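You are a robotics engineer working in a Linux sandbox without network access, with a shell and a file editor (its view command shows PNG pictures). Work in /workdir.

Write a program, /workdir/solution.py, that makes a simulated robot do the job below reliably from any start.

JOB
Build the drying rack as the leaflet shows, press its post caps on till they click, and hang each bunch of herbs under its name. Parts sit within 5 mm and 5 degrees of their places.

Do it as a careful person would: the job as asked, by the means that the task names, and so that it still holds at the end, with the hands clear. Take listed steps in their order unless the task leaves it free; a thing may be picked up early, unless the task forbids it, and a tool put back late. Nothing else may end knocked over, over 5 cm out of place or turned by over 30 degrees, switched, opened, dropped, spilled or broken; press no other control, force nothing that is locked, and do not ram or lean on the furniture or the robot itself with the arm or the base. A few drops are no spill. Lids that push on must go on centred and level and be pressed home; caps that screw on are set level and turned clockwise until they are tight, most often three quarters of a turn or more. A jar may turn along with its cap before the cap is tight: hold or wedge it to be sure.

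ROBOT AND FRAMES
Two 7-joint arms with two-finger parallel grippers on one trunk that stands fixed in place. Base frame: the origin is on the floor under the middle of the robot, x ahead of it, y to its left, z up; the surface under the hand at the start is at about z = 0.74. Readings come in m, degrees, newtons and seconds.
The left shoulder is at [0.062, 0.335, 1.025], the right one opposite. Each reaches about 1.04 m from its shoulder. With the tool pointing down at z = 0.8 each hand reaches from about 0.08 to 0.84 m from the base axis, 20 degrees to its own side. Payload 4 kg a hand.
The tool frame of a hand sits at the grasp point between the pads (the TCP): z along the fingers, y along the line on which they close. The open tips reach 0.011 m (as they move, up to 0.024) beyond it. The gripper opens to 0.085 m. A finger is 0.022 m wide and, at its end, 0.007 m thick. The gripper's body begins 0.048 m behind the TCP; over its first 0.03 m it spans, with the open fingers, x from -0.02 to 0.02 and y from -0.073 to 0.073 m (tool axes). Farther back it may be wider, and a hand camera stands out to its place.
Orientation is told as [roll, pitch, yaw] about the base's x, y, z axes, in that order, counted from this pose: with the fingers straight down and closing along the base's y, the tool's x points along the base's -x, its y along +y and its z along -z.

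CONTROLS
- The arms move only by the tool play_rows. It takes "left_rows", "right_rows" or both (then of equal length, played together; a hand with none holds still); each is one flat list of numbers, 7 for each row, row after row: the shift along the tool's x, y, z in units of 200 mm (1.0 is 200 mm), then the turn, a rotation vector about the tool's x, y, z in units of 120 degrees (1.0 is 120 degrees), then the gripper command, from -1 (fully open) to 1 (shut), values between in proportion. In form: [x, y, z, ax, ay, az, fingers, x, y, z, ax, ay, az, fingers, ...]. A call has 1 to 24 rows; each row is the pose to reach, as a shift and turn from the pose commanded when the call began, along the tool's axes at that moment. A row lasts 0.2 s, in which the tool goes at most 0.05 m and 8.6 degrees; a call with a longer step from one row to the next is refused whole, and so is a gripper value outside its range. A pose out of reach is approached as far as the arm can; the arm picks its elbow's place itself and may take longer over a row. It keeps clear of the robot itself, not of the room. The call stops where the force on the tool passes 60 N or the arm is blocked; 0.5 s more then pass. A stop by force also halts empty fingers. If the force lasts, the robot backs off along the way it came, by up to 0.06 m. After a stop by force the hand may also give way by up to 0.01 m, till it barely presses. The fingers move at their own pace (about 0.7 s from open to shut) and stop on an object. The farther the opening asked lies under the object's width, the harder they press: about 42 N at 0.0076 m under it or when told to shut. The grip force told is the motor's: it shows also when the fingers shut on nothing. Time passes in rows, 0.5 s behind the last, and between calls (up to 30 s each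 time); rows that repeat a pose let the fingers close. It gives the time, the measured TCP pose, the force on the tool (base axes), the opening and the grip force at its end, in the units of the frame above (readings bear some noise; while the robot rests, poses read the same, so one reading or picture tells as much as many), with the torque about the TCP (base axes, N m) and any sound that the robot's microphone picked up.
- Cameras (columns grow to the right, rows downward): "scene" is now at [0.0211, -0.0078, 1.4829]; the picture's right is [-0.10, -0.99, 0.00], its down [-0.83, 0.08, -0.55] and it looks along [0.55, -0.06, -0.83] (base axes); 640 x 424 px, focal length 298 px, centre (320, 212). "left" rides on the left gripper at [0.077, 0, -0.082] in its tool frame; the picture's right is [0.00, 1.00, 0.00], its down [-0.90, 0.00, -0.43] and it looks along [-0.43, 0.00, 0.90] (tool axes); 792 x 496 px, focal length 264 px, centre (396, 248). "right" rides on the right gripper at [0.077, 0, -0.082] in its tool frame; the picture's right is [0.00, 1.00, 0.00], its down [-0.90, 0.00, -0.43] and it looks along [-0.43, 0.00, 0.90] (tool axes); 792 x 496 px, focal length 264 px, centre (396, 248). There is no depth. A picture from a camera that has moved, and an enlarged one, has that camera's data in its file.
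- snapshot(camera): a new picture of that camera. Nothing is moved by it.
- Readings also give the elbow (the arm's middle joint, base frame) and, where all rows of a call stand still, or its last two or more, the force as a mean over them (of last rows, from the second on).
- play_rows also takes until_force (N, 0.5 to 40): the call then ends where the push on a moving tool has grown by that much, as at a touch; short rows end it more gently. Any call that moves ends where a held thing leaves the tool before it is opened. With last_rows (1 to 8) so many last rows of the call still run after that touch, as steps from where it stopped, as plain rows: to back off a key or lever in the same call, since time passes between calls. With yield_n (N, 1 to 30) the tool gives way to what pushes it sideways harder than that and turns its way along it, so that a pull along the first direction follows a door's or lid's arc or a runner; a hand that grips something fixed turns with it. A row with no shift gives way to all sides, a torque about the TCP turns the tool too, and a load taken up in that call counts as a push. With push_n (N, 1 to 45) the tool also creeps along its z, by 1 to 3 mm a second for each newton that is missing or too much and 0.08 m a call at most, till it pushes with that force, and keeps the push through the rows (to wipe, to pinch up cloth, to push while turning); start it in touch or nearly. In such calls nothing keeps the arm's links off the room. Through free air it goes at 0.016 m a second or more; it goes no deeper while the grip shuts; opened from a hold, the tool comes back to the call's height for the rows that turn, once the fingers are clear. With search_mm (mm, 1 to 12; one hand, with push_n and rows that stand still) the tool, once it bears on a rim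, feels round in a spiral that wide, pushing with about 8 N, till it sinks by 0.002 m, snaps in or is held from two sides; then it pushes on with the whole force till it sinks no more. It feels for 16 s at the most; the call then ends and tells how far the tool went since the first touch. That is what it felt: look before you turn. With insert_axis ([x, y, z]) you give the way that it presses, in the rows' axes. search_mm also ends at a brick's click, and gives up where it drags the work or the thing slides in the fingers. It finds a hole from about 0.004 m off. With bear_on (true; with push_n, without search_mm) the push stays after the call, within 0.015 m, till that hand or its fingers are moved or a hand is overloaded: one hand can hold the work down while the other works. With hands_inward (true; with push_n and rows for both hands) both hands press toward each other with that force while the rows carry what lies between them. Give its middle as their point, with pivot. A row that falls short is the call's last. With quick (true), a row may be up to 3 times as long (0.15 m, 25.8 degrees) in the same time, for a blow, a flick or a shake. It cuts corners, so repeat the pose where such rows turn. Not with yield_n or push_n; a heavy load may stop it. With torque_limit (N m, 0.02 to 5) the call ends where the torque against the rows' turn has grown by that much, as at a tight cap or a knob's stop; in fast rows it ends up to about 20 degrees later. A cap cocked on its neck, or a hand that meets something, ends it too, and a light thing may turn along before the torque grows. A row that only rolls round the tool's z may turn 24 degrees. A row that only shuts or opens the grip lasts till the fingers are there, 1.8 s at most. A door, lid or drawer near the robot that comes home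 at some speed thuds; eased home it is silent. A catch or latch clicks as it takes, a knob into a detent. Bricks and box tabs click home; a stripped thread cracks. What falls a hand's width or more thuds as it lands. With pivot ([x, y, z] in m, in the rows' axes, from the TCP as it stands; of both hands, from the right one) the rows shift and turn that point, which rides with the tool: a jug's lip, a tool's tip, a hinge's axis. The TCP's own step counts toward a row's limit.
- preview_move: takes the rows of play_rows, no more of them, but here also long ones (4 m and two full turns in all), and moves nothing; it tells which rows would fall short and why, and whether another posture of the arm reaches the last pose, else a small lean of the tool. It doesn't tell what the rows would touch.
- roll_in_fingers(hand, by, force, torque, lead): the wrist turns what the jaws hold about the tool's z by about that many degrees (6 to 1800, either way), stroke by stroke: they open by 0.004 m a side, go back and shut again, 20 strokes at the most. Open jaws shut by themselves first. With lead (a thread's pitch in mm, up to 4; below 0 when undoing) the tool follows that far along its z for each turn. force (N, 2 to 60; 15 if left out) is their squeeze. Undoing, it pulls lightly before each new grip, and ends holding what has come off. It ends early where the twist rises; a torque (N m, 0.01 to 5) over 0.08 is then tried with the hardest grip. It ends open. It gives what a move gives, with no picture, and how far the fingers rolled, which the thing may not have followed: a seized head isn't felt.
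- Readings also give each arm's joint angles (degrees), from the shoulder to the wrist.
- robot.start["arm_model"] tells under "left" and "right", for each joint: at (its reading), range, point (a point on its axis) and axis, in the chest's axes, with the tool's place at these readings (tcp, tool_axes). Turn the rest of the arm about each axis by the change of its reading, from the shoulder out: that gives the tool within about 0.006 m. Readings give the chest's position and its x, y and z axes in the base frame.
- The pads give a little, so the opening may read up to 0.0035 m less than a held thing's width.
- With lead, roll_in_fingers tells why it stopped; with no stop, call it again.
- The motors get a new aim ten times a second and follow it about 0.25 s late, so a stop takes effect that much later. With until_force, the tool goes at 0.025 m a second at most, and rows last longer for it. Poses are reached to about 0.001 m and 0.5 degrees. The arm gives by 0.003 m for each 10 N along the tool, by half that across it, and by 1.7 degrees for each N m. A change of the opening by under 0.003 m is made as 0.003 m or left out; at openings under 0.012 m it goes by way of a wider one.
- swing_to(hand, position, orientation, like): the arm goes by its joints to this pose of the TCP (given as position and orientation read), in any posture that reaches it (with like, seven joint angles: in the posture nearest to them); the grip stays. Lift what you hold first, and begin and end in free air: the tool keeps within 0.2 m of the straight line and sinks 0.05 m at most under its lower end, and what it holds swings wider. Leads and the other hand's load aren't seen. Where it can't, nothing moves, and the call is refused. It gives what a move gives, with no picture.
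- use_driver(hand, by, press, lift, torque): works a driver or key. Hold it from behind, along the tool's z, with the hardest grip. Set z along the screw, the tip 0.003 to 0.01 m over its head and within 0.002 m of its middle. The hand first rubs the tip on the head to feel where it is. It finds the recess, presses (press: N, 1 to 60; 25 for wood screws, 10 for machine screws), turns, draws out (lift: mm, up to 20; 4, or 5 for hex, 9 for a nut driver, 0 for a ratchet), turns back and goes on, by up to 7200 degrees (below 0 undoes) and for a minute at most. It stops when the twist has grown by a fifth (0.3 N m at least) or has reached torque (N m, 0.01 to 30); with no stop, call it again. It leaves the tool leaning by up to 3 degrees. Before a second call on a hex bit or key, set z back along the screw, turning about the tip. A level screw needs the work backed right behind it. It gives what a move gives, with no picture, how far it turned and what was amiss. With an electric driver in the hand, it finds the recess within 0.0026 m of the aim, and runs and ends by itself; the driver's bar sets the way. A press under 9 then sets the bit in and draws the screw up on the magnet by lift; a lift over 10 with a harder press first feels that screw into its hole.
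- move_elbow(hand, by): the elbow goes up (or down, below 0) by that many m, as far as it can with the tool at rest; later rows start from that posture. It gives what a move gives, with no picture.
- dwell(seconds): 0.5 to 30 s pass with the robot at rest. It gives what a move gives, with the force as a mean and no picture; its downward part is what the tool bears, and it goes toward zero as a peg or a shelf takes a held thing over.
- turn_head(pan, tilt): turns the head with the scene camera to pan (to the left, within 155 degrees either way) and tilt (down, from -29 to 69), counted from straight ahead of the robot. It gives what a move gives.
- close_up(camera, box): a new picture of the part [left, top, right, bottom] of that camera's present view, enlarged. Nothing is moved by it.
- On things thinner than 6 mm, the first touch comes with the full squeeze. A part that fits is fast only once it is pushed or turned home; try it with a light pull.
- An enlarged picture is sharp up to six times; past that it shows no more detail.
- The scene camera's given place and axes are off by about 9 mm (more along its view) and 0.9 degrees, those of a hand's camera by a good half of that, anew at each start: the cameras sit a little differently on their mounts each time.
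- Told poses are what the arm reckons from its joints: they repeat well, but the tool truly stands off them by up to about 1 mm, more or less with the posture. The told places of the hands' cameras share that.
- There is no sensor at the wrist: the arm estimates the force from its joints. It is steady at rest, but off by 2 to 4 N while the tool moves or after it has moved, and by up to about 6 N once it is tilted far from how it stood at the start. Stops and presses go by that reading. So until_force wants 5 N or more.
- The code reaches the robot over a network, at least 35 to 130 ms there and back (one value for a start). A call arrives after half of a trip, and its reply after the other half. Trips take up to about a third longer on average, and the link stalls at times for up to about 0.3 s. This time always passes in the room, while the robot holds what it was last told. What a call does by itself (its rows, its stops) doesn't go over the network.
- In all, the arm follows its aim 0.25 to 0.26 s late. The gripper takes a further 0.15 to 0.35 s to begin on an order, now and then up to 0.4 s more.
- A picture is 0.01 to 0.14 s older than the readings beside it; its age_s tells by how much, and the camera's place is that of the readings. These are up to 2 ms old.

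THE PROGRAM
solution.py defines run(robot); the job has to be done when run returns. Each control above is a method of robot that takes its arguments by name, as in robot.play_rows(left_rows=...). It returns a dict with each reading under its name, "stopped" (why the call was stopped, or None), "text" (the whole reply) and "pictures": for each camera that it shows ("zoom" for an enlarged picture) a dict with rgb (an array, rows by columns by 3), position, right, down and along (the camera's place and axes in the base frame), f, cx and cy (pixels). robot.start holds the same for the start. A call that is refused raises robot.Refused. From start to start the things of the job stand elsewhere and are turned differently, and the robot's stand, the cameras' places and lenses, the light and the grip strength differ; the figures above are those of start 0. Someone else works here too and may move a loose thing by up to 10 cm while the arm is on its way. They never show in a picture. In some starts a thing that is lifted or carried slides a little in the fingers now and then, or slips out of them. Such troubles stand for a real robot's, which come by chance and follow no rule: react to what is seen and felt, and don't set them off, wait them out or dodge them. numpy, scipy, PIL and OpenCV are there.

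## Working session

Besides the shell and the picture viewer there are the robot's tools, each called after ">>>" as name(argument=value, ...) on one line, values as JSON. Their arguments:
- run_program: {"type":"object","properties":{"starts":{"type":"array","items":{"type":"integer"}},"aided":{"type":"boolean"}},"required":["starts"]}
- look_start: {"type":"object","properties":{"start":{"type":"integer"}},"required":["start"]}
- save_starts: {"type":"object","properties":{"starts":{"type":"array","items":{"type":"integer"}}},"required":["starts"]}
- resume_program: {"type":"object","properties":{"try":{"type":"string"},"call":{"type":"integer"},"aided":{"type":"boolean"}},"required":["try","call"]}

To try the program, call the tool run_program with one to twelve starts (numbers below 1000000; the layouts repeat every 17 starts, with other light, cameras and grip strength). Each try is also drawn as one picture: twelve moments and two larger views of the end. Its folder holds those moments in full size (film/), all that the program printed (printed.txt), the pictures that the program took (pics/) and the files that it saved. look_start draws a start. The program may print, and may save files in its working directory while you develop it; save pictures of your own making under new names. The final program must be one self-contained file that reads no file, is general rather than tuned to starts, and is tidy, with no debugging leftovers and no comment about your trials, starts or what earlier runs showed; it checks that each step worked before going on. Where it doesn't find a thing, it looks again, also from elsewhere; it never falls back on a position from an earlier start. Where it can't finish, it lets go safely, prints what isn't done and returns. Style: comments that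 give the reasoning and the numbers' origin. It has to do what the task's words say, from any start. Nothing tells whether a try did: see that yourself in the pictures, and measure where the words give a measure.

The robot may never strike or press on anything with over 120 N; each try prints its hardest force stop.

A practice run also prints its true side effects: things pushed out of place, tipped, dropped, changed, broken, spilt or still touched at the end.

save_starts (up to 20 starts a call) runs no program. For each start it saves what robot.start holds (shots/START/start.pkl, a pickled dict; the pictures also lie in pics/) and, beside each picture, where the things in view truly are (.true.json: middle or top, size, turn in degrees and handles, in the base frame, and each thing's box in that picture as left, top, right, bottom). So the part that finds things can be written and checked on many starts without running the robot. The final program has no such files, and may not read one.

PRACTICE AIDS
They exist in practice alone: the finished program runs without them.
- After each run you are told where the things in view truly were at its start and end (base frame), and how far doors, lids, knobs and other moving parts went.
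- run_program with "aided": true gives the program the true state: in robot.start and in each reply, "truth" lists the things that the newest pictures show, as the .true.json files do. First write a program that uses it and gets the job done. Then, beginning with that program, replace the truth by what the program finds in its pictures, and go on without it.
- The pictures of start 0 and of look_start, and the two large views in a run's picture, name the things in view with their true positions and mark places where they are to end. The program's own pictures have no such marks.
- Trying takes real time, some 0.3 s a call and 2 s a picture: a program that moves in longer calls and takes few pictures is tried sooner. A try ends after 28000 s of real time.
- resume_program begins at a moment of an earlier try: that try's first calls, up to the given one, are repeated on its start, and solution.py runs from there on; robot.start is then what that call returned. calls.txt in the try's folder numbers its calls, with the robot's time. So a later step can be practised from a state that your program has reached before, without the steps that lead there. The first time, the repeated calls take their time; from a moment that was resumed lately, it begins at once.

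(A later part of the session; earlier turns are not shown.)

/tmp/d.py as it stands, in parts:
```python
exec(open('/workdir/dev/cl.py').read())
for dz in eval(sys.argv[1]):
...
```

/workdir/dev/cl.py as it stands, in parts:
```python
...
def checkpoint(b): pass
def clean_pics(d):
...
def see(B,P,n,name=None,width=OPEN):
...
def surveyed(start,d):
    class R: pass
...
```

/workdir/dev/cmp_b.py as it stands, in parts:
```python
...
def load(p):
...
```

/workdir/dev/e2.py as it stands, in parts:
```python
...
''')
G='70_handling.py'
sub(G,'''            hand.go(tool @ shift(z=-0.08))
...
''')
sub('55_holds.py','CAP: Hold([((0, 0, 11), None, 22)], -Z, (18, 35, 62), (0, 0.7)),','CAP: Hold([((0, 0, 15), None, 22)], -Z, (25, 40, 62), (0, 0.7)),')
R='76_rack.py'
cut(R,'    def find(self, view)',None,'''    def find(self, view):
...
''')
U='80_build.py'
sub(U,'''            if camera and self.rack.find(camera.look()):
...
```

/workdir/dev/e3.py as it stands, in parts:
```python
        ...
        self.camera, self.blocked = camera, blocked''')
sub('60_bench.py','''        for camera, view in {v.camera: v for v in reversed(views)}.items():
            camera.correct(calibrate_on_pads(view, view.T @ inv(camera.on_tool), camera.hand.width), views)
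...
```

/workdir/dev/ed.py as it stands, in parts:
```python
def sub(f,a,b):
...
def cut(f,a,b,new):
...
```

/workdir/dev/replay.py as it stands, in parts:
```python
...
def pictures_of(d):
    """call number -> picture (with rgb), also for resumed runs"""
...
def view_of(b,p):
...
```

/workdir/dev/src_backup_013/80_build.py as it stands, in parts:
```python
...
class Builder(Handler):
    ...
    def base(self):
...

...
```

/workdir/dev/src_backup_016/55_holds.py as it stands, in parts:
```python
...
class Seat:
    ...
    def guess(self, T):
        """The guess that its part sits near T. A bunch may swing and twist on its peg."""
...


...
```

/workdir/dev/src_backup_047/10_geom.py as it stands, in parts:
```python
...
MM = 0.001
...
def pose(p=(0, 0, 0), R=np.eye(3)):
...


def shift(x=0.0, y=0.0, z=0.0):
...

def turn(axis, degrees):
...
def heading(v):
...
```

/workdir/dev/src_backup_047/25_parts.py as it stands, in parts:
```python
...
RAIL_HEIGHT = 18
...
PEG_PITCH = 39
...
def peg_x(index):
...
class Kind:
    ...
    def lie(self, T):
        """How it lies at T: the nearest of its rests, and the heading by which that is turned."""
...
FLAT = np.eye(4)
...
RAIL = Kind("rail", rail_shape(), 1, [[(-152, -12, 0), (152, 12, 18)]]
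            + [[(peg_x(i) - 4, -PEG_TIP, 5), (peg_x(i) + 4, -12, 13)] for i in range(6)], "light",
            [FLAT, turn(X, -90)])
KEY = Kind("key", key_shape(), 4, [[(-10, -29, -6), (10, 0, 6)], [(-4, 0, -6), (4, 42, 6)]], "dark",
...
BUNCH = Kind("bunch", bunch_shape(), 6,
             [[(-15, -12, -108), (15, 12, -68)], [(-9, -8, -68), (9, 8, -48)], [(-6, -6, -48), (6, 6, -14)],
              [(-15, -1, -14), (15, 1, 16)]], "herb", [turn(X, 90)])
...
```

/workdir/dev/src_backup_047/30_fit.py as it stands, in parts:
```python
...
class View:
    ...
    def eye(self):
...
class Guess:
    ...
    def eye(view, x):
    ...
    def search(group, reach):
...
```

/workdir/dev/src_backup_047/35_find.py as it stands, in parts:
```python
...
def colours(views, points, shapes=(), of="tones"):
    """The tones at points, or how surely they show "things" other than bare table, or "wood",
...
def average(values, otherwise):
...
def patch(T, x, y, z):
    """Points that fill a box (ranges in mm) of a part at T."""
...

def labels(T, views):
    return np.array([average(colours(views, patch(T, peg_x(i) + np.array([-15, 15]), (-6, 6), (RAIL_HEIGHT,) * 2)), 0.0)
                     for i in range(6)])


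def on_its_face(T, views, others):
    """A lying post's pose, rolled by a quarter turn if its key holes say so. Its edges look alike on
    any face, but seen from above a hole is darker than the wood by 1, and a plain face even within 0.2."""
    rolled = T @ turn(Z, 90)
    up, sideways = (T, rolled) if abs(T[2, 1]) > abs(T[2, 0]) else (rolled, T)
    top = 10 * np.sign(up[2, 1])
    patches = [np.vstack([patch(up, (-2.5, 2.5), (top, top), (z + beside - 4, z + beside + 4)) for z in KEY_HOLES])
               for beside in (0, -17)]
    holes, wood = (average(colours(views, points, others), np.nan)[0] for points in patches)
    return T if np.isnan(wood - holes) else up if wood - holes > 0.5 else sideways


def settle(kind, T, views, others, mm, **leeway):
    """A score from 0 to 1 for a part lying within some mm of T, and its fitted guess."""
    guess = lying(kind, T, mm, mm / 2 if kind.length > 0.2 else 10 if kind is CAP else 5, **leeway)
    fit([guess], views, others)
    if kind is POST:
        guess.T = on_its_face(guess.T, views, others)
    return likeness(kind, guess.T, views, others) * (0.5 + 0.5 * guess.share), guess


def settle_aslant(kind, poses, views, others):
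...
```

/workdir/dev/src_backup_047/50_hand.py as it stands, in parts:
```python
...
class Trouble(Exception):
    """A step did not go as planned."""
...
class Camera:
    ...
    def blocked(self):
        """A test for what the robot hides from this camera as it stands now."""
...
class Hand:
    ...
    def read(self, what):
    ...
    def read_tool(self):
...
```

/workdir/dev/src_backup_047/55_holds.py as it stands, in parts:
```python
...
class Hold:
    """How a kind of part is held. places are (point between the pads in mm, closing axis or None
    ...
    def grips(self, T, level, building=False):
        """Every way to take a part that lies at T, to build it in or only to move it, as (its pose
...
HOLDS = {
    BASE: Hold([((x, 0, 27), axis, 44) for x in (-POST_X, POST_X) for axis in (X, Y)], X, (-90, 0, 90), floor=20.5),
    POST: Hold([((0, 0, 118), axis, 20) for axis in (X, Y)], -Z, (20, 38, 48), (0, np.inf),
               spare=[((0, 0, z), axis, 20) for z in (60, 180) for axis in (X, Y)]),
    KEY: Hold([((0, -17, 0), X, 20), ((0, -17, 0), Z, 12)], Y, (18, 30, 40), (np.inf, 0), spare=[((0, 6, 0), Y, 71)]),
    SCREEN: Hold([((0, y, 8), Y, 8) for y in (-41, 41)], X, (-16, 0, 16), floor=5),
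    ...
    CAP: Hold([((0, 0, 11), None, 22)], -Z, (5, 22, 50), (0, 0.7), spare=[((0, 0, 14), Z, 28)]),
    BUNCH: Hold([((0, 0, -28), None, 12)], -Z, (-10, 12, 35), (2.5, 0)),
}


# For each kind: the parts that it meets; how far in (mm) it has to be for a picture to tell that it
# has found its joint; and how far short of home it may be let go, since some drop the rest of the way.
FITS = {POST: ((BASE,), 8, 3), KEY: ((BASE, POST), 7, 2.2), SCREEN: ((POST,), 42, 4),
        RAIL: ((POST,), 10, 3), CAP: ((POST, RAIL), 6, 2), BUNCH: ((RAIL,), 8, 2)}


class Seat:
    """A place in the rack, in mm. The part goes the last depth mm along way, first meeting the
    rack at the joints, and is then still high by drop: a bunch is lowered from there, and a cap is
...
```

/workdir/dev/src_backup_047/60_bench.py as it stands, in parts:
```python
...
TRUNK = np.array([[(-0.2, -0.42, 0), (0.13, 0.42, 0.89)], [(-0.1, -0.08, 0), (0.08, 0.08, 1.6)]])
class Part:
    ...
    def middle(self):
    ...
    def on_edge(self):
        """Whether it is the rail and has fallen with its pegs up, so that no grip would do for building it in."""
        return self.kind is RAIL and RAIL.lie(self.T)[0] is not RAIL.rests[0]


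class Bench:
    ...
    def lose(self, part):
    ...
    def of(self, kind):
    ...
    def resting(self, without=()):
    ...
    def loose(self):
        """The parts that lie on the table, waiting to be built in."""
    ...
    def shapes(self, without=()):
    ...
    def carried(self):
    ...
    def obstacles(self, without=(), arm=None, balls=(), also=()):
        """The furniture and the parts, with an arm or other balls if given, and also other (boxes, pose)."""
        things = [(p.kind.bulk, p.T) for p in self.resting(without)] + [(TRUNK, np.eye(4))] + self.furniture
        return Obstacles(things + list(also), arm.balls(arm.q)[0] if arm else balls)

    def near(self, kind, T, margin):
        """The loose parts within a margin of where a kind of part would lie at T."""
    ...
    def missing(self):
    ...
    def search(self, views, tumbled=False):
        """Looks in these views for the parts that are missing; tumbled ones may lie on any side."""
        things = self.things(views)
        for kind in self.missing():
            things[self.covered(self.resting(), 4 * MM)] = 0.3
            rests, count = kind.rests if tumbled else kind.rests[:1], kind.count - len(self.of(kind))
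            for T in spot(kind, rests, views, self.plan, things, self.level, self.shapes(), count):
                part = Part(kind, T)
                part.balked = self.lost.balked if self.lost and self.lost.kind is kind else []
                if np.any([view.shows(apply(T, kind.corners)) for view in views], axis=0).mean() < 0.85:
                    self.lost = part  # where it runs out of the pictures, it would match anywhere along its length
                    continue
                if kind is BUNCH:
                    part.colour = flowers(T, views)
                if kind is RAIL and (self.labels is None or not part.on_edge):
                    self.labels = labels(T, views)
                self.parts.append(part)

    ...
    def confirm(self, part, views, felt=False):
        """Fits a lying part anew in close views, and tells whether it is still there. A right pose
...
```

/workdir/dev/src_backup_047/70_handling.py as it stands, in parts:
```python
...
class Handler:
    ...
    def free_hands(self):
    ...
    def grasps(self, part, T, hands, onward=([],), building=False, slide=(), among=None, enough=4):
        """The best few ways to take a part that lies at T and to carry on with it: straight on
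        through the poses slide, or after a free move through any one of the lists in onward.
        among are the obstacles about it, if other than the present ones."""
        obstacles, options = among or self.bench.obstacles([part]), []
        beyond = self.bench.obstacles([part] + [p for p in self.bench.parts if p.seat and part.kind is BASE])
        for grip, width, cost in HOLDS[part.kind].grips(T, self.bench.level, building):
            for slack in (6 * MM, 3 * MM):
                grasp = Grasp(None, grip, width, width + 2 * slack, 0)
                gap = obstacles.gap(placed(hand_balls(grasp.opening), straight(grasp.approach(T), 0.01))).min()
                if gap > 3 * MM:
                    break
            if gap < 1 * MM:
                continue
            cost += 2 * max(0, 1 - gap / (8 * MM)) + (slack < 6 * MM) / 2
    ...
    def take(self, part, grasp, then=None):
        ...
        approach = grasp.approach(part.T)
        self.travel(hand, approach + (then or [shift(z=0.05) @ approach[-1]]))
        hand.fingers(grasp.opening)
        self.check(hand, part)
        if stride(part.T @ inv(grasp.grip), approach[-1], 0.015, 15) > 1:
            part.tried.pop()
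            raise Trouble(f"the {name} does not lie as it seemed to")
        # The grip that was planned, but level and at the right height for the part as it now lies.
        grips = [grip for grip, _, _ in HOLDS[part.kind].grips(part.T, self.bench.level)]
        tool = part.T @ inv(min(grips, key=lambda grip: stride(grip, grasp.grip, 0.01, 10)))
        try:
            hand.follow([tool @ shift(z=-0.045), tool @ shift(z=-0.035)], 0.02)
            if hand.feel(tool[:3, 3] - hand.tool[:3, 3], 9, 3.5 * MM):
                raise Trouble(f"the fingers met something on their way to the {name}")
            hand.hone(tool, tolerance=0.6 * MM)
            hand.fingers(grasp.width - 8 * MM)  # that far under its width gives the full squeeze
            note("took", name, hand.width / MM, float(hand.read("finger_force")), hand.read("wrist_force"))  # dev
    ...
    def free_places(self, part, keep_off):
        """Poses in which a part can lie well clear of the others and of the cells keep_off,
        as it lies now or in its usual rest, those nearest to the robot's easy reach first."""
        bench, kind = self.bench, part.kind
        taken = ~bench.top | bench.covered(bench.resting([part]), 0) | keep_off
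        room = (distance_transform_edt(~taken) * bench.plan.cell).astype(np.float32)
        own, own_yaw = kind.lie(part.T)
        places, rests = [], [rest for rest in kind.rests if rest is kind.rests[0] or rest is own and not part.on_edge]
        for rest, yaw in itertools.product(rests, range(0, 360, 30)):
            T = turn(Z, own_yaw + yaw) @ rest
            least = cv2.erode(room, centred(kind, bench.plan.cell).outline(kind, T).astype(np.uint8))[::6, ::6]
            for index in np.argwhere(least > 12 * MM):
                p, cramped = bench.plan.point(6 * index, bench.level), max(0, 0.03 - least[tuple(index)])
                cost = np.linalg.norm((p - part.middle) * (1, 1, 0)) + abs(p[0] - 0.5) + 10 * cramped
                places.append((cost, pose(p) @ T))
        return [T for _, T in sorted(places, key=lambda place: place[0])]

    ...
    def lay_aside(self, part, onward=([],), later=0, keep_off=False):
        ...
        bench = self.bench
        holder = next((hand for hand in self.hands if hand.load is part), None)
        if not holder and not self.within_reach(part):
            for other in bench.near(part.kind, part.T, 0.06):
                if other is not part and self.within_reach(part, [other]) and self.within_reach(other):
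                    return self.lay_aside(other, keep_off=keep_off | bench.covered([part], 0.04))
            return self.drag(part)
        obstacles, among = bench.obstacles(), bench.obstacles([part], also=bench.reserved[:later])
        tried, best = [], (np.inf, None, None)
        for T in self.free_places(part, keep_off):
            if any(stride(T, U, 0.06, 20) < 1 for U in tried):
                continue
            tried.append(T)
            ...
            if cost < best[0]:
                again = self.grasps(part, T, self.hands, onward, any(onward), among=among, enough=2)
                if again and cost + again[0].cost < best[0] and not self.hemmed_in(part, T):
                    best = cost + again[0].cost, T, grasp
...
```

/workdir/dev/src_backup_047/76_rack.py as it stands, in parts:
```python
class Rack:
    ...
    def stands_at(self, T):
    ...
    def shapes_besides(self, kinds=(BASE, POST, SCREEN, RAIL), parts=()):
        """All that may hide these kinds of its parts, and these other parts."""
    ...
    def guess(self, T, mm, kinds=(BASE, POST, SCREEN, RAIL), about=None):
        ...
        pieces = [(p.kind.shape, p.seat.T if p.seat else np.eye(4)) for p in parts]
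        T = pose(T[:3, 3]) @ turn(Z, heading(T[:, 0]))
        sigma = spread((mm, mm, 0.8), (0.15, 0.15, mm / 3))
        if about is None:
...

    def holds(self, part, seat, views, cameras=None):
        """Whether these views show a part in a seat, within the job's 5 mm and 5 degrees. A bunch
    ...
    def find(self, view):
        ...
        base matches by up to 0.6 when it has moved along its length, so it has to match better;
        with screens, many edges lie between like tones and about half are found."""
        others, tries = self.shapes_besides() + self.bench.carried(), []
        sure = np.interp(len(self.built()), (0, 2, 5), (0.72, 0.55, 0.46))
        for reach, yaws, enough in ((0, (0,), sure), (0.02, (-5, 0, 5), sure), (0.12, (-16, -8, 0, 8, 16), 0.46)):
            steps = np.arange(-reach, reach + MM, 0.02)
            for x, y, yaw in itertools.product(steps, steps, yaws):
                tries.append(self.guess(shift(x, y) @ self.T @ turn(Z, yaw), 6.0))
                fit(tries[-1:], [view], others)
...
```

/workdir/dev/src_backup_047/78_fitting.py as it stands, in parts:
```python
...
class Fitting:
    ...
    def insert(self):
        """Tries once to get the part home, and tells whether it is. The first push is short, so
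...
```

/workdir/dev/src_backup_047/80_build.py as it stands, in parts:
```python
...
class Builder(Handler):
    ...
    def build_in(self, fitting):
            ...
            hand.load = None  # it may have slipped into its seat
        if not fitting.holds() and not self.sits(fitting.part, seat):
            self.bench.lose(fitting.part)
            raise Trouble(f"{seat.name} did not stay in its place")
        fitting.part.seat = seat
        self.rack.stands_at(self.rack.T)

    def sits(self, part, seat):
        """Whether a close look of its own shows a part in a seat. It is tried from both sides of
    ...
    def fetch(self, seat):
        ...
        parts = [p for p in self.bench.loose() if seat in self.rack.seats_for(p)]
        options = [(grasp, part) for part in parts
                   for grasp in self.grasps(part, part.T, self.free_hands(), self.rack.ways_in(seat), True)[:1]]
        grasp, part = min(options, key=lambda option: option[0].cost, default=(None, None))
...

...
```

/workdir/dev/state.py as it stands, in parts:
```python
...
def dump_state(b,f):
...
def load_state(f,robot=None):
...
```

```bash
cd /workdir && python3 - <<'E'
import sys; sys.path.insert(0,'/workdir/dev')
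from ed import sub, cut
sub('76_rack.py','''        T = pose(T[:3, 3]) @ turn(Z, heading(T[:, 0]))
        sigma =''','''        # The cameras agree on the table's height to 3 mm, so fit upon fit must not creep further from it.
        height = self.bench.level + np.clip(T[2, 3] - self.bench.level, -3 * MM, 3 * MM)
        T = shift(*T[:2, 3], height) @ turn(Z, heading(T[:, 0]))
        sigma =''')
sub('76_rack.py','''        with screens, many edges lie between like tones and about half are found."""
        others, tries = self.shapes_besides() + self.bench.carried(), []
''','''        with screens, many edges lie between like tones and about half are found. The best of the
        hundreds of far poses may match as many by chance."""
        others, tries = self.shapes_besides() + self.bench.carried(), []
        stood = shift(z=self.bench.level - self.T[2, 3]) @ self.T
''')
sub('76_rack.py','(0.12, (-16, -8, 0, 8, 16), 0.46))','(0.12, (-16, -8, 0, 8, 16), 0.54))')
sub('76_rack.py','shift(x, y) @ self.T @ turn(Z, yaw)','shift(x, y) @ stood @ turn(Z, yaw)')
E
sed -n 1,119p src/35_find.py | grep -n -A32 "^def tones\|^def colours\|^def average" | cut -c1-150 | head -90; cat dev/t_cf2.py | cut -c1-220
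(OMP_NUM_THREADS=1 timeout 280 python3 /tmp/d.py "(8,)" > /tmp/o1 &  OMP_NUM_THREADS=1 timeout 280 python3 /tmp/d.py "(-7,)" > /tmp/o2; wait); cat /tmp/o1 /tmp/o2
```

```text
7:def tones(view):
8-    """The picture as brightness, warmth (red over blue) and green, in logarithms and relative
9-    to the table, which cancels the light's strength and cast. The table's colour is the
10-    commonest one that a camera first sees at table height ahead of the robot."""
11-    if view.tones is None:
12-        r, g, b = np.log(view.smooth + 14).transpose(2, 0, 1)
13-        colour = np.dstack([(r + g + b) / 3, r - b, g - (r + b) / 2])
14-        if view.camera.table is None:
15-            points = Plan((0.4, -0.5), (0.9, 0.5), 0.01).points(TABLE)
16-            sample = view.at(colour, view.project(points[view.shows(points)])[0])
17-            alike = cdist(sample[::10, 1:], sample[:, 1:]) < 0.06
18-            view.camera.table = np.median(sample[alike[alike.sum(1).argmax()]], axis=0)
19-        sample = colour[::3, ::3].reshape(-1, 3)
20-        sample = sample[sample[:, 0] > np.log(55)]  # the black fingers have no colour to speak of
21-        table = sample[np.abs(sample[:, 1:] - view.camera.table[1:]).max(1) < 0.06]
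22-        view.tones = colour - (np.median(table, axis=0) if len(table) > 1000 else view.camera.table)
23-        # Shade moves the table's colour by up to 0.1; the palest flowers lie 0.3 from it.
24-        view.things = np.clip((np.hypot(view.tones[..., 1], 1.6 * view.tones[..., 2]) - 0.11) / 0.12, 0, 1)
25-        view.wood = np.clip((view.tones[..., 1] - 0.25) / 0.2, 0, 1)  # wood is 0.6 to 0.8 warmer
26-    return view.tones
27-
28-
29:def colours(views, points, shapes=(), of="tones"):
30-    """The tones at points, or how surely they show "things" other than bare table, or "wood",
31-    averaged over the views that show them; NaN where none does."""
32-    total, count = 0.0, np.zeros(len(points))
33-    for view in views:
34-        tones(view)
35-        seen = view.shows(points)
36-        for shape, T in shapes:
37-            seen[seen] = ~hidden(shape.boxes, apply(inv(T), points[seen]), apply(inv(T), view.eye))
38-        weight = seen / np.sum((points - view.eye) ** 2, axis=1) ** 2  # near views are the sharper
39-        values = view.at(getattr(view, of), view.project(points)[0]).reshape(len(points), -1)
40-        total, count = total + weight[:, None] * values, count + weight
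41-    return total / np.where(count > 0, count, np.nan)[:, None]
42-
43-
44:def average(values, otherwise):
45-    values = values[np.isfinite(values).all(1)]
46-    return values.mean(0) if len(values) >= 3 else np.full(values.shape[1], otherwise)
47-
48-
49-class Plan:
50-    """A grid over the table, seen from above: rows along x, columns along y."""
51-
52-    def __init__(self, lo, hi, cell):
53-        self.lo, self.cell = np.array(lo[:2], float), cell
54-        self.shape = tuple(np.ceil((np.array(hi[:2]) - self.lo) / cell).astype(int) + 1)
55-
56-    def point(self, index, z=0.0):
57-        index = np.asarray(index, float)
58-        return np.concatenate([self.lo + index * self.cell, np.full(index.shape[:-1] + (1,), z)], axis=-1)
59-
60-    def points(self, z):
61-        return self.point(np.indices(self.shape).reshape(2, -1).T, z)
62-
63-    def index(self, points):
64-        return (np.asarray(points)[..., :2] - self.lo) / self.cell
65-
66-    def footprint(self, boxes, T, margin=0.0):
67-        mask = np.zeros(self.shape, np.uint8)
68-        for lo, hi in boxes:
69-            corners = apply(T, list(itertools.product(*zip(lo - margin, hi + margin))))
70-            hull = cv2.convexHull(np.rint(16 * self.index(corners)[:, ::-1]).astype(np.int32))
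71-            cv2.fillConvexPoly(mask, hull, 1, cv2.LINE_8, 4)
72-        return mask > 0
73-
74-    def outline(self, kind, T, margin=0.0):
75-        return binary_fill_holes(self.footprint(kind.bulk, T, margin))
76-
"""t_cf2.py runs...: replays the close checks before each take, and compares with the notes"""
import os
os.environ['OMP_NUM_THREADS']=os.environ['OPENBLAS_NUM_THREADS']='1'
exec(open('/workdir/dev/replay.py').read())
import re
cv2.setNumThreads(1)
last={}
def note(*a): last[a[0]]=a
def show(*a): pass
for d in sys.argv[1:]:
    start,L=pickle.load(open(d+'/log.pkl','rb')); pics=pictures_of(d)
    notes=[(int(l.split()[0][1:]),l.split()[2:]) for l in open(d+'/notes.txt') if re.match(r'\[\d+ \d+s\] ',l)]
    B=None; state=0
    for n,w in notes:
        if w[0]=='CHECKPOINT': state=n; B=None; felt=False; k=0
        if w[0]=='took': felt=True
        if w[0]=='confirm' and state:
            k+=1
            if k>2: continue
            if B is None: B=load_state(f'{d}/state_{state}.pkl')
            kind=globals()[w[1].upper()]; b=B.bench
            B.body.reading=[r for _,_,r in L[:n] if 'time' in r][-1]
            for h in B.hands: h.tool=h.read_tool()
            v=view_of(B,pics[n]); v.camera.hand.tool=v.tool; v.blocked=v.camera.blocked()
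            tcp=(v.tool@shift(z=0.08*(not felt)))[:3,3]
            ps=[p for p in b.of(kind) if not p.seat and np.linalg.norm((p.middle-tcp)[:2])<max(0.05,kind.length/2)]
            if not ps:
                if kind is not CAP: continue
                ps=[Part(CAP,shift(tcp[0],tcp[1],b.level)@CAP.rests[0])]; b.parts+=ps
            p=min(ps,key=lambda p:np.linalg.norm((p.middle-tcp)[:2])); T0=p.T; last.clear(); t=time.process_time()
            ok=b.confirm(p,[v],felt); c=last['confirm']; ang=apart(T0,p.T)[1]; old=np.array([float(x) for x in re.findall(r'-?\d+\.?\d*',' '.join(w[2:]))])
            oldang=np.linalg.norm(old[6:9])
            flag=(not ok) or ang>8 or oldang>8 or (kind is POST and os.environ.get('P'))
            if flag: print(d[5:],n,kind.name,'felt' if felt else '', ok,round(c[2],2),round(c[3],2),'old',old[1],'ang',round(ang),round(oldang),'tilt',round(np.degrees(np.arccos(p.T[2,2]))),round(heading(p.T[:,2])),last.
8 350 rack [577.21  44.1  738.76] -95.7 rail z 814.5 short 76.2 drift [-0.12 -1.35  0.08]
8 354 rack [577.33  44.41 739.  ] -95.7 rail z 787.4 short 48.8 drift [ 0.05 -1.1   0.06]
8 361 rack [577.38  44.03 738.95] -95.7 rail z 779.0 short 41.0 drift [-0.16 -1.18  0.13]
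8 368 rack [577.59  44.26 738.84] -95.7 rail z 779.8 short 41.8 drift [ 0.02 -1.17  0.3 ]
8 372 rack [577.48  44.35 738.81] -95.8 rail z 763.3 short 24.7 drift [ 0.08 -1.23  0.19]
8 375 rack [577.6   44.31 738.64] -95.8 rail z 744.4 short 6.0 drift [ 0.19 -1.2   0.16]
holds the rail 0.8 638 0.63 [ 0.74  0.63 -0.16  0.02  0.03  0.15]
True
-7 350 rack [577.53  44.34 738.75] -95.9 rail z 814.5 short 76.0 drift [ 0.15 -2.35  0.03]
-7 354 rack [577.57  44.6  738.99] -95.8 rail z 787.4 short 48.7 drift [ 0.25 -2.11 -0.09]
-7 361 rack [577.57  44.2  738.94] -95.8 rail z 779.0 short 41.0 drift [-0.   -2.17 -0.04]
-7 368 rack [577.8   44.38 738.84] -95.8 rail z 779.8 short 41.7 drift [ 0.16 -2.15  0.13]
-7 372 rack [577.64  44.5  738.74] -95.8 rail z 763.3 short 24.8 drift [ 0.2  -2.2  -0.02]
-7 375 rack [577.73  44.38 738.58] -95.8 rail z 744.4 short 6.1 drift [ 0.29 -2.18 -0.1 ]
holds the rail 0.79 638 0.63 [ 0.78  0.56 -0.1   0.16  0.05  0.2 ]
True
```

```bash
cd /workdir && cat > /tmp/e.py <<'E'
import os
os.environ['OMP_NUM_THREADS']=os.environ['OPENBLAS_NUM_THREADS']='1'
exec(open('/workdir/dev/cl.py').read())
import re
def note(*a): pass
def hues(T,views,others):
    c=np.array([average(colours(views,patch(T,peg_x(i)+np.array([-15,15]),(-6,6),(RAIL_HEIGHT,)*2),others),np.nan) for i in range(6)])
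    c=c[np.isfinite(c[:,0])][:,1:]
    return len(c), round(float(cdist(c,c).max()),2) if len(c) else None
if sys.argv[1]=='200':
    B,P=surveyed(200,'/workdir/runs/047_start200'); b=B.bench; B.body.robot=None; dump_state(B,'/tmp/s200.pkl')
    rail=b.of(RAIL)[0]; print('survey',hues(rail.T,[see(B,P,k) for k in sorted(P)[1:5]],b.shapes([rail])))
    b.parts=[]; 
    for n in (419,431,448,454,466):
        v=see(B,P,n,'left'); b.search([v]); p=b.of(RAIL)[0]; print(n,p.middle,round(heading(p.T[:,0])),hues(p.T,[v],[]))
        for m in {419:(422,426),431:(434,438),448:(451,),454:(457,461),466:(469,)}[n]:
            v=see(B,P,m,'left',0.024 if m in(426,438,461) else 0.036); s,g=settle(RAIL,p.T,[v],[],2.0); print('   ',m,round(s,2),round(g.share,2),hues(g.T,[v],[]))
        b.parts=[]
    sys.exit()
for d in sys.argv[1:]:
    start,L=pickle.load(open(d+'/log.pkl','rb')); pics=pictures_of(d)
    notes=[(int(l.split()[0][1:]),l.split()[2:]) for l in open(d+'/notes.txt') if re.match(r'\[\d+ \d+s\] ',l)]
    state=0; out=[]
    for n,w in notes:
        if w[0]=='CHECKPOINT': state=n; k=0
        if w[0]=='confirm' and w[1]=='rail' and state:
            k+=1
            if k>2: continue
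            B=load_state(f'{d}/state_{state}.pkl'); b=B.bench
            if not b.of(RAIL) or b.of(RAIL)[0] in [h.load for h in B.hands]: continue
            B.body.reading=[r for _,_,r in L[:n] if 'time' in r][-1]
            for h in B.hands: h.tool=h.read_tool()
            v=view_of(B,pics[n]); v.camera.hand.tool=v.tool; v.blocked=v.camera.blocked()
            p=b.of(RAIL)[0]; s,g=settle(RAIL,p.T,[v],b.shapes([p]),2.0); out.append((round(float(g.share),2),)+hues(g.T,[v],b.shapes([p])))
    c=B.bench.labels[:,1:]; print(d[-12:],round(cdist(c,c).max(),2),out)
E
(python3 /tmp/e.py 200 > /tmp/o1 2>&1 & python3 /tmp/e.py runs/04[124]_start* > /tmp/o2 2>&1; wait); cat /tmp/o1 /tmp/o2
```

```text
survey (6, 1.68)
419 [0.74 0.54 0.75] -3 (6, 1.79)
    422 0.92 0.91 (6, 1.78)
    426 0.93 0.99 (5, 1.65)
431 [0.81 0.5  0.75] 162 (6, 0.04)
    434 0.79 0.63 (6, 0.07)
    438 0.73 0.53 (5, 0.1)
448 [0.63 0.49 0.75] 42 (6, 0.05)
    451 0.8 0.61 (6, 0.13)
454 [0.63 0.49 0.75] 42 (6, 0.04)
    457 0.82 0.65 (6, 0.12)
    461 0.71 0.49 (5, 0.2)
466 [0.63 0.49 0.75] 42 (6, 0.04)
    469 0.8 0.61 (6, 0.12)
041_start156 1.72 [(0.95, 6, 1.53), (0.96, 6, 1.39)]
041_start157 1.71 [(0.97, 6, 1.65), (0.96, 6, 1.49)]
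041_start158 1.63 [(0.97, 6, 1.9), (0.98, 5, 1.76)]
041_start159 1.66 [(0.99, 6, 1.89), (0.95, 5, 1.74)]
041_start160 1.57 [(0.91, 6, 1.83), (0.98, 5, 1.76)]
041_start161 1.67 [(0.95, 6, 1.49), (0.94, 5, 1.31)]
041_start162 1.72 [(0.97, 6, 1.91), (0.94, 5, 1.81)]
041_start163 1.69 [(0.92, 6, 1.89), (0.92, 5, 1.41)]
041_start164 1.64 [(0.97, 6, 1.18), (0.93, 6, 0.93)]
041_start165 1.59 [(0.93, 6, 1.9), (0.95, 5, 1.83), (0.97, 6, 1.86), (0.97, 5, 1.69)]
041_start166 1.63 [(0.94, 6, 1.97), (0.99, 6, 1.93)]
041_start167 1.62 [(0.92, 6, 1.77), (0.98, 5, 1.49)]
042_start168 1.84 [(0.91, 6, 1.96), (0.93, 5, 1.9)]
042_start169 1.71 [(0.98, 6, 1.93), (0.93, 5, 1.87)]
042_start170 1.62 [(0.93, 6, 1.83), (0.91, 5, 1.45)]
042_start171 1.56 [(0.82, 6, 1.96), (0.97, 6, 1.81)]
042_start172 1.66 [(0.93, 6, 1.97), (0.97, 6, 1.87)]
042_start173 1.66 [(0.96, 6, 1.22), (0.93, 6, 1.06)]
042_start174 1.6 [(0.95, 6, 1.51), (0.95, 6, 1.27)]
042_start175 1.72 [(0.95, 6, 1.63), (0.96, 6, 1.54)]
042_start176 1.73 [(0.95, 6, 1.79), (0.95, 5, 1.41)]
042_start177 1.59 [(0.94, 6, 1.79), (0.96, 5, 1.7), (0.96, 6, 1.83), (0.9, 5, 1.42)]
042_start178 1.68 [(0.97, 6, 1.55), (0.96, 6, 1.4)]
042_start179 1.7 [(0.96, 6, 1.92), (0.99, 5, 1.88)]
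044_start180 1.73 [(0.91, 6, 1.05), (0.84, 6, 0.86)]
044_start181 1.72 [(0.85, 6, 2.05), (0.94, 6, 2.12)]
044_start182 1.66 [(0.95, 6, 1.84), (0.93, 5, 1.73)]
044_start183 1.67 [(0.92, 6, 1.91), (1.0, 5, 1.84)]
044_start184 1.7 [(0.97, 6, 1.4), (0.94, 6, 1.13)]
044_start185 1.68 [(0.96, 6, 1.94), (0.89, 5, 1.91)]
044_start186 1.68 [(0.98, 6, 1.6), (0.97, 6, 1.48)]
044_start187 1.76 [(0.97, 6, 1.7), (0.97, 6, 1.58)]
044_start188 1.63 [(0.94, 6, 1.78), (0.94, 5, 1.39)]
044_start189 1.88 [(0.87, 6, 1.99), (0.96, 6, 1.9)]
044_start190 1.67 [(0.95, 6, 1.51), (0.95, 6, 1.34)]
044_start191 1.65 [(0.95, 6, 1.51), (0.96, 6, 1.33)]
```

```bash
cd /workdir && python3 - <<'E'
import sys; sys.path.insert(0,'/workdir/dev')
from ed import sub, cut
sub('25_parts.py','[FLAT, turn(X, -90)])','[FLAT, turn(X, -90), turn(X, 180)])')
cut('35_find.py','def labels(T, views):','def on_its_face','''def labels(T, views, others=(), unseen=0.0):
    patches = [patch(T, peg_x(i) + np.array([-15, 15]), (-6, 6), (RAIL_HEIGHT,) * 2) for i in range(6)]
    return np.array([average(colours(views, points, others), unseen) for points in patches])


def which_way_up(T, views, others):
    """A flat rail's pose, turned over if its top says so. Its edges look much alike either way up,
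    but the labels' hues lie over 0.8 apart, and those of bare wood within 0.2."""
    over = T @ shift(z=RAIL_HEIGHT * MM) @ turn(Y, 180)
    up, down = (T, over) if T[2, 2] > 0 else (over, T)
    hues = [hue for _, *hue in labels(up, views, others, np.nan) if np.isfinite(hue).all()]
    return T if len(hues) < 4 else up if cdist(hues, hues).max() > 0.45 else down


''')
sub('35_find.py','''        guess.T = on_its_face(guess.T, views, others)
''','''        guess.T = on_its_face(guess.T, views, others)
    elif kind is RAIL and abs(guess.T[2, 2]) > 0.9:
        guess.T = which_way_up(guess.T, views, others)
''')
sub('55_holds.py','''    BUNCH: Hold([((0, 0, -28), None, 12)], -Z, (-10, 12, 35), (2.5, 0)),
}
''','''    BUNCH: Hold([((0, 0, -28), None, 12)], -Z, (-10, 12, 35), (2.5, 0)),
}
BY_THE_PEGS = Hold([((0, -24, 9), X, PEG_PITCH + 7)], Y, (29, 45, 46), floor=2)


def ways_to_hold(kind, T, level, building=False):
    """The grips on a part that lies at T. A rail that has fallen upside down is taken by its two middle
    pegs, aslant from their side, so that it can be stood on its edge with no finger under it."""
    if kind is RAIL and RAIL.lie(T)[0] is RAIL.rests[2]:
        return [] if building else BY_THE_PEGS.grips(T, level, True)
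    return HOLDS[kind].grips(T, level, building)
''')
sub('70_handling.py','in HOLDS[part.kind].grips(T, self.bench.level, building):','in ways_to_hold(part.kind, T, self.bench.level, building):')
sub('70_handling.py','in HOLDS[part.kind].grips(part.T, self.bench.level)]','in ways_to_hold(part.kind, part.T, self.bench.level)]')
sub('60_bench.py','''        return self.kind is RAIL and RAIL.lie(self.T)[0] is not RAIL.rests[0]
''','''        return self.kind is RAIL and RAIL.lie(self.T)[0] is RAIL.rests[1]

    @property
    def upside_down(self):
        """Whether it is the rail and has fallen onto its labels."""
        return self.kind is RAIL and RAIL.lie(self.T)[0] is RAIL.rests[2]
''')
sub('60_bench.py','(self.labels is None or not part.on_edge):','(self.labels is None or not (part.on_edge or part.upside_down)):')
sub('60_bench.py','''        """The furniture and the parts, with an arm or other balls if given, and also other (boxes, pose)."""
        things = [(p.kind.bulk, p.T) for p in self.resting(without)] + [(TRUNK, np.eye(4))] + self.furniture
''','''        """The furniture and the parts, with an arm or other balls if given, and also other (boxes, pose).
        A part that was missed in its seat may be there all the same, till it turns up elsewhere."""
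        parts = self.resting(without) + [p for p in [self.lost] if p and p.seat and self.missing()]
        things = [(p.kind.bulk, p.T) for p in parts] + [(TRUNK, np.eye(4))] + self.furniture
''')
sub('70_handling.py','''        """Poses in which a part can lie well clear of the others and of the cells keep_off,
        as it lies now or in its usual rest, those nearest to the robot's easy reach first."""''','''        """Poses in which a part can lie well clear of the others and of the cells keep_off,
        as it lies now or in its usual rest, those nearest to the robot's easy reach first.
        A fallen rail is righted, a quarter turn at a time."""''')
sub('70_handling.py','''        places, rests = [], [rest for rest in kind.rests if rest is kind.rests[0] or rest is own and not part.on_edge]
''','''        places, rests = [], [rest for rest in kind.rests if rest is kind.rests[0] or rest is own]
        if kind is RAIL:
            rests = [RAIL.rests[1 if part.upside_down else 0]]
''')
sub('70_handling.py','''        tried, best = [], (np.inf, None, None)
''','''        tried, best, onward = [], (np.inf, None, None), ([],) if part.upside_down else onward
''')
sub('80_build.py','''        if not fitting.holds() and not self.sits(fitting.part, seat):
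            self.bench.lose(fitting.part)
            raise Trouble(f"{seat.name} did not stay in its place")
        fitting.part.seat = seat
        self.rack.stands_at(self.rack.T)
''','''        stayed = fitting.holds() or self.sits(fitting.part, seat)
        fitting.part.seat = seat
        self.rack.stands_at(self.rack.T)
        if not stayed:
            self.bench.lose(fitting.part)
            raise Trouble(f"{seat.name} did not stay in its place")
''')
E
grep -n "RAIL.rests\|on_edge\|upside_down" src/*.py | cut -c1-170
cat > /tmp/f.py <<'E'
import os,sys
sys.argv=[sys.argv[0],'/tmp/s200.pkl']+sys.argv[1:]
src=open('/workdir/dev/t_sim.py').read(); head,tail=src.split("B=load_state(sys.argv[1])")
exec(head); t0=time.time()
exec(open('/workdir/dev/cl.py').read().split("def checkpoint(b): pass")[1])
B=load_state(sys.argv[1]); b=B.bench; P=clean_pics('/workdir/runs/047_start200'); R=B.rack
for s in R.seats[:8]:
    p=[p for p in b.loose() if p.kind is s.kind][0]; p.seat=s
R.stands_at(shift(.634,.032,b.level)@turn(Z,-81)); R.base.checked=True; B.sited=True
for p in b.loose():
    if p.kind is BUNCH and abs(p.middle[1]+.16)<.012 and p.middle[0]>.6: p.T=shift(-.182,-.052)@p.T
n=int(sys.argv[2]); b.lose(b.of(RAIL)[0]); os.environ['V']='1'; lab=b.labels.copy()
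b.search([see(B,P,n,'left')],tumbled=True); p=b.parts[-1]; print(p.kind.name,p.on_edge,p.upside_down,p.middle,b.missing(),np.abs(lab-b.labels).max())
for m in {419:(422,426),431:(434,438),448:(451,),454:(457,461),466:(469,)}[n]:
    felt=m in(426,438,461); print(m,b.confirm(p,[see(B,P,m,'left',0.024 if felt else 0.036)],felt),p.on_edge,p.upside_down)
see(B,P,n,'left'); B.hands[1].tool=B.hands[1].parks[1]
if not os.environ.get('W'): del os.environ['V']
_B=B
exec("B=_B"+tail)
E
(W=1 timeout 280 python3 /tmp/f.py 431 > /tmp/o1 2>&1 & timeout 280 python3 /tmp/f.py 448 > /tmp/o2 2>&1; wait); cut -c1-200 /tmp/o1 | head -70; echo; cut -c1-300 /tmp/o2
```

```text
src/55_holds.py:60:    if kind is RAIL and RAIL.lie(T)[0] is RAIL.rests[2]:
src/60_bench.py:24:    def on_edge(self):
src/60_bench.py:26:        return self.kind is RAIL and RAIL.lie(self.T)[0] is RAIL.rests[1]
src/60_bench.py:29:    def upside_down(self):
src/60_bench.py:31:        return self.kind is RAIL and RAIL.lie(self.T)[0] is RAIL.rests[2]
src/60_bench.py:144:                if kind is RAIL and (self.labels is None or not (part.on_edge or part.upside_down)):
src/60_bench.py:209:        telling = guess.shown > 30 and not Part(kind, guess.T).on_edge
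src/70_handling.py:122:            if part.kind is RAIL and part.on_edge and not part.checked:
src/70_handling.py:297:            rests = [RAIL.rests[1 if part.upside_down else 0]]
src/70_handling.py:310:        if part.on_edge:
src/70_handling.py:339:        tried, best, onward = [], (np.inf, None, None), ([],) if part.upside_down else onward
2 rail [0.8  0.8  0.8  0.78 0.78 0.78 0.54 0.3 ]
rail False True [0.81 0.5  0.75] [] 0.0
3 confirm rail 0.938994924893367 0.9285714285714286 168 [-0.52 -0.57  0.08  0.01  0.05  0.06]
434 True False True
3 confirm rail 0.9264269749818516 0.9557522123893806 113 [-0.01  0.04 -0.39 -0.    0.02 -0.03]
438 True False True
2 TROUBLE no hand can get at the rail
4 TROUBLE no hand can get at the rail
6 TROUBLE no hand can get at the rail
7 TROUBLE no hand can get at the rail
9 TROUBLE no hand can get at the rail
11 TROUBLE no hand can get at the rail
13 TROUBLE no hand can get at the rail
15 TROUBLE no hand can get at the rail
== /tmp/s200.pkl 431 FAIL  at the rail 15 s
   moved cap [0.81 0.3  0.75] by -0.06,0.06
   TROUBLE no hand can get at the rail
   TROUBLE no hand can get at the rail
   TROUBLE no hand can get at the rail
   TROUBLE no hand can get at the rail
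   TROUBLE no hand can get at the rail
   TROUBLE no hand can get at the rail
   TROUBLE no hand can get at the rail
   TROUBLE no hand can get at the rail

2 rail [0.83 0.83 0.8  0.8  0.29 0.21 0.2 ]
rail False True [0.63 0.49 0.75] [] 0.0
2 confirm rail 0.9337088676433491 0.8862275449101796 167 [ 0.42 -0.02  0.14  0.   -0.11 -0.02]
451 True False True
== /tmp/s200.pkl 448 OK 30 s
   moved bunch [ 0.57 -0.34  0.75] by -0.10,0.02
   aside rail 34 6.71 [0.56 0.49 0.77]
   aside rail 18 5.7 [0.54 0.42 0.75]
```

```bash
cd /workdir && python3 - <<'E'
import sys; sys.path.insert(0,'/workdir/dev')
from ed import sub, cut
cut('55_holds.py','def ways_to_hold','# For each kind: the parts that it meets','''def overturned(kind, T):
    """Whether a part at T is the rail, fallen onto its labels."""
    return kind is RAIL and RAIL.lie(T)[0] is RAIL.rests[2]


def ways_to_hold(kind, T, level, building=False):
    """The grips on a part that lies at T. Building with an overturned rail begins by standing it on its
    edge. Its two middle pegs are taken for that, aslant from their side, so that no finger ends under it."""
    by_the_pegs = list(BY_THE_PEGS.grips(T, level, True)) if overturned(kind, T) else []
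    return by_the_pegs if by_the_pegs and building else by_the_pegs + list(HOLDS[kind].grips(T, level, building))


''')
sub('60_bench.py','''
    @property
    def upside_down(self):
        """Whether it is the rail and has fallen onto its labels."""
        return self.kind is RAIL and RAIL.lie(self.T)[0] is RAIL.rests[2]
''','')
sub('60_bench.py','(self.labels is None or not (part.on_edge or part.upside_down)):','(self.labels is None or RAIL.lie(T)[0] is RAIL.rests[0]):')
sub('70_handling.py','''        as it lies now or in its usual rest, those nearest to the robot's easy reach first.
        A fallen rail is righted, a quarter turn at a time."""''','''        as it lies now or in its usual rest, those nearest to the robot's easy reach first.
        A fallen rail is righted a quarter turn at a time, once it lies where a hand can do that."""''')
sub('70_handling.py','''        places, rests = [], [rest for rest in kind.rests if rest is kind.rests[0] or rest is own]
        if kind is RAIL:
            rests = [RAIL.rests[1 if part.upside_down else 0]]
''','''        places, rests = [], [rest for rest in kind.rests if rest is kind.rests[0] or rest is own and not part.on_edge]
        if overturned(kind, part.T):
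            ready = part in bench.resting() and self.grasps(part, part.T, self.free_hands(), building=True, enough=1)
            rests = [RAIL.rests[1] if ready else own]
''')
sub('70_handling.py','''        tried, best, onward = [], (np.inf, None, None), ([],) if part.upside_down else onward
''','''        tried, best, onward = [], (np.inf, None, None), ([],) if overturned(part.kind, part.T) else onward
''')
sub('70_handling.py','''                again = self.grasps(part, T, self.hands, onward, any(onward), among=among, enough=2)
''','''                building = any(onward) or overturned(part.kind, T)
                again = self.grasps(part, T, self.hands, onward, building, among=among, enough=2)
''')
sub('80_build.py','''        options = [(grasp, part) for part in parts
''','''        options = [(grasp, part) for part in parts if not overturned(part.kind, part.T)
''')
E
sed -i 's/p.upside_down/overturned(p.kind,p.T)/g' /tmp/f.py; sed -n '/^B=load_state/,$p' dev/t_sim.py | tail -32 | cut -c1-200
(W=1 timeout 280 python3 /tmp/f.py 431 > /tmp/o1 2>&1 & timeout 280 python3 /tmp/f.py 454 > /tmp/o2 2>&1; wait); cut -c1-200 /tmp/o1 | head -50; echo; cut -c1-300 /tmp/o2
```

```text
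                T=shift(r*np.cos(a),r*np.sin(a))@pose(p.middle)@turn(Z,rng.uniform(-10,10))@pose(-p.middle)@p.T
                if not (b.plan.outline(p.kind,T,gapmm*MM)&(~b.top|b.covered(b.resting([p]),0))).any():
                    log.append(f'moved {p.kind.name} to {apply(T,p.kind.middle)[:2]}'); p.T=T
                    if p.kind is BASE: s.rack.stands_at(T)
                    return
        take0(s,part,grasp,then)
    Handler.take=take1
    _lay=Handler.put_down
    def pd(s,hand,T,r):
        if hand.load: _lay(s,hand,T,r)
    Handler.put_down=pd
    _sl=Builder.slide
    def sl(s,base,path):
        moved.add(id(base)); return _sl(s,base,path)
    Builder.slide=sl
elif len(sys.argv)>2:  # someone moves a loose thing
    rng=np.random.default_rng(int(sys.argv[2]))
    for k in range(int(sys.argv[3]) if len(sys.argv)>3 else 1):
      for _ in range(500):
        p=rng.choice(b.resting()) if rng.random()>0.25 else b.of(BASE)[0]; a=rng.uniform(0,2*np.pi); r=rng.uniform(0.05,0.1)
        T=shift(r*np.cos(a),r*np.sin(a))@pose(p.middle)@turn(Z,rng.uniform(-5,5))@pose(-p.middle)@p.T
        o=b.plan.outline(p.kind,T,3*MM)
        if not (o&(~b.top|b.covered(b.resting([p]),0))).any(): log.append(f'moved {p.kind.name} {p.middle} by {r*np.cos(a):.2f},{r*np.sin(a):.2f}'); p.T=T; break
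B.sited=False
if os.environ.get('HOOK'):
    Bench.lose=lambda s,p:None
    exec(open(os.environ['HOOK']).read(),dict(globals(),b=B))
t0=time.time()
try: B.work(); B.stand_down(); res='OK'
except (Stop,Trouble) as e: res=f'FAIL {e} at {B.rack.undone()[0].name}'; B.body.robot=None; dump_state(B,f'/tmp/fail_{sys.argv[2] if len(sys.argv)>2 else 0}.pkl')
except Exception: res='CRASH '+traceback.format_exc()
print('==',*sys.argv[1:],res,round(time.time()-t0),'s\n   '+'\n   '.join(log))
3 rail [0.8  0.8  0.8  0.78 0.78 0.78 0.54 0.3 ]
rail False True [0.81 0.5  0.75] [] 0.0
3 confirm rail 0.938994924893367 0.9285714285714286 168 [-0.52 -0.57  0.08  0.01  0.05  0.06]
434 True False True
3 confirm rail 0.9264269749818516 0.9557522123893806 113 [-0.01  0.04 -0.39 -0.    0.02 -0.03]
438 True False True
1 aside rail 1 3.8561290592647532 [0.56 0.51 0.75]
1 rows right 2 to [-35.61   1.7    0.83  98.52  -0.02  79.78  -8.57] strain 4.3777933606783887e-05 0.00012267764728779383
1 rows left 2 to [-21.77  55.28  -7.14  61.14 -10.15  45.93  42.33] strain 0.46053927908108155 0.4516548338720071
1 took rail 24.0 0.1 [0. 0. 0.]
1 rows left 3 to [  6.83  38.02  25.77 110.41 -16.38  15.34 -15.84] strain 0.6143257124308901 0.5272454115875624
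2 aside rail 2 4.482055585835274 [0.56 0.51 0.77]
2 rows left 3 to [-42.24  50.05  17.46  96.81 -63.65  69.12 -33.61] strain 0.29152692099741656 0.2684299549884651
2 took rail 46.0 0.1 [0. 0. 0.]
3 rows left 3 to [-55.32  47.68 -14.76  97.39 -47.4   49.59 128.79] strain 0.24885147302727506 0.21379921945758584
8 aside rail 17 5.617852501766844 [0.54 0.43 0.75]
8 rows left 3 to [ -1.26  42.76  31.81  85.82 -24.82  58.55  -2.91] strain 0.23057109254475242 0.1660448090297381
8 took rail 18.0 0.1 [0. 0. 0.]
8 rows left 3 to [-36.54  43.87   1.85 110.64 -70.93  49.7   55.6 ] strain 0.19133377171740856 0.192739452651522
8 fill the rail left 2.204464700389695 [0.54 0.43 0.75]
8 rows left 2 to [ -3.41  50.93  25.6   70.67 -25.15  77.86 -10.59] strain 0.3030103179090139 0.2607727933364969
8 took rail 24.0 0.1 [0. 0. 0.]
9 rows left 3 to [  31.74   44.97   35.3    38.13  -38.87   96.29 -111.61] strain 0.44176734717991667 0.29714425736567307
9 rows right 2 to [ 17.69   9.3  -42.4  125.55 105.41  42.84 -43.09] strain 0.10883463836488359 0.034067793831577486
9 watch 57 [ 0.31  0.84 -0.44]
9 aim 12.0 [-0.  0. -0.  0. -0.  0.]
9 pushed 17.0 17.0000000000482 [0. 0. 0.]
9 reach 19.000000000000004 17.0000000000482 [ -0.   0. -17.   0.  -0. -17.]
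9 pushed -2.0 -1.9999999999497087 [0. 0. 0.]
9 reach 0.0 -1.9999999999497087 [-0.  0.  2.  0. -0.  2.]
9 fill the left cap left 1.4793371209549289 [0.53 0.58 0.75]
9 rows right 2 to [-35.79   1.7    0.64  98.52  -0.02  79.78  -8.58] strain 2.718684696476096e-05 0.00012267764728779383
9 rows left 3 to [ 10.74  37.69  37.25 109.12  -9.49  25.27 -44.48] strain 0.3325599224971579 0.16353165540600148
10 took cap 22.0 0.1 [0. 0. 0.]
10 rows left 3 to [-11.38  37.65   6.08  84.75 -70.41  85.75 -56.83] strain 0.09073908554350543 0.0886541512931515
10 rows right 2 to [ 15.93  19.49 -50.13  91.6   57.42  43.12 118.4 ] strain 0.1525251378333169 0.012857945421602639
10 watch 32 [-0.34  0.9  -0.29]
10 aim 12.0 [-0.  0. -0.]
10 pushed 0.0 6.328271240363392e-11 [0. 0. 0.]
10 reach 0.0 6.328271240363392e-11 [-0.  0. -0.]
10 tips left 1.0217001228082614 [-0. -0. -1.]
10 rows right 2 to [-33.46   1.64   3.05  98.58  -0.09  79.78  -8.48] strain 0.0005537939504437887 0.00012267764728779383
10 rows left 3 to [ 21.67  39.46  14.62  40.99  -9.4  100.34 -41.99] strain 0.4695334361690839 0.46248832993905076
11 fill the right cap left 2.016893998955843 [0.75 0.36 0.75]
11 rows left 3 to [-18.12  50.75 -10.24  71.9  -14.26  45.06  62.55] strain 0.34116805532668915 0.3426643553785733
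11 took cap 22.0 0.1 [0. 0. 0.]
11 rows left 3 to [62.   42.39  7.05 75.21 74.34 57.05 71.18] strain 0.5965802199030201 0.38933047266820353
12 watch 32 None
12 aim 12.0 [-0.  0. -0.]
12 pushed 0.0 2.353672812205332e-11 [0. 0. 0.]

2 rail [0.83 0.83 0.8  0.8  0.3  0.21 0.2 ]
rail False True [0.63 0.49 0.75] [] 0.0
3 confirm rail 0.9621266124182234 0.9397590361445783 166 [ 0.29 -0.1   0.21 -0.   -0.01 -0.02]
457 True False True
3 confirm rail 0.8980177656937106 0.8793103448275862 116 [ 0.31 -0.44 -0.31 -0.02 -0.01 -0.08]
461 True False True
== /tmp/s200.pkl 454 OK 29 s
   moved rail [0.63 0.49 0.75] by 0.05,-0.02
   aside rail 1 2.77 [0.54 0.47 0.75]
   aside rail 4 4.23 [0.54 0.47 0.77]
   aside rail 19 5.73 [0.54 0.4  0.75]
     (strained) right [ 11.97  57.56  37.58  60.66 -30.77  86.19   7.82]
```

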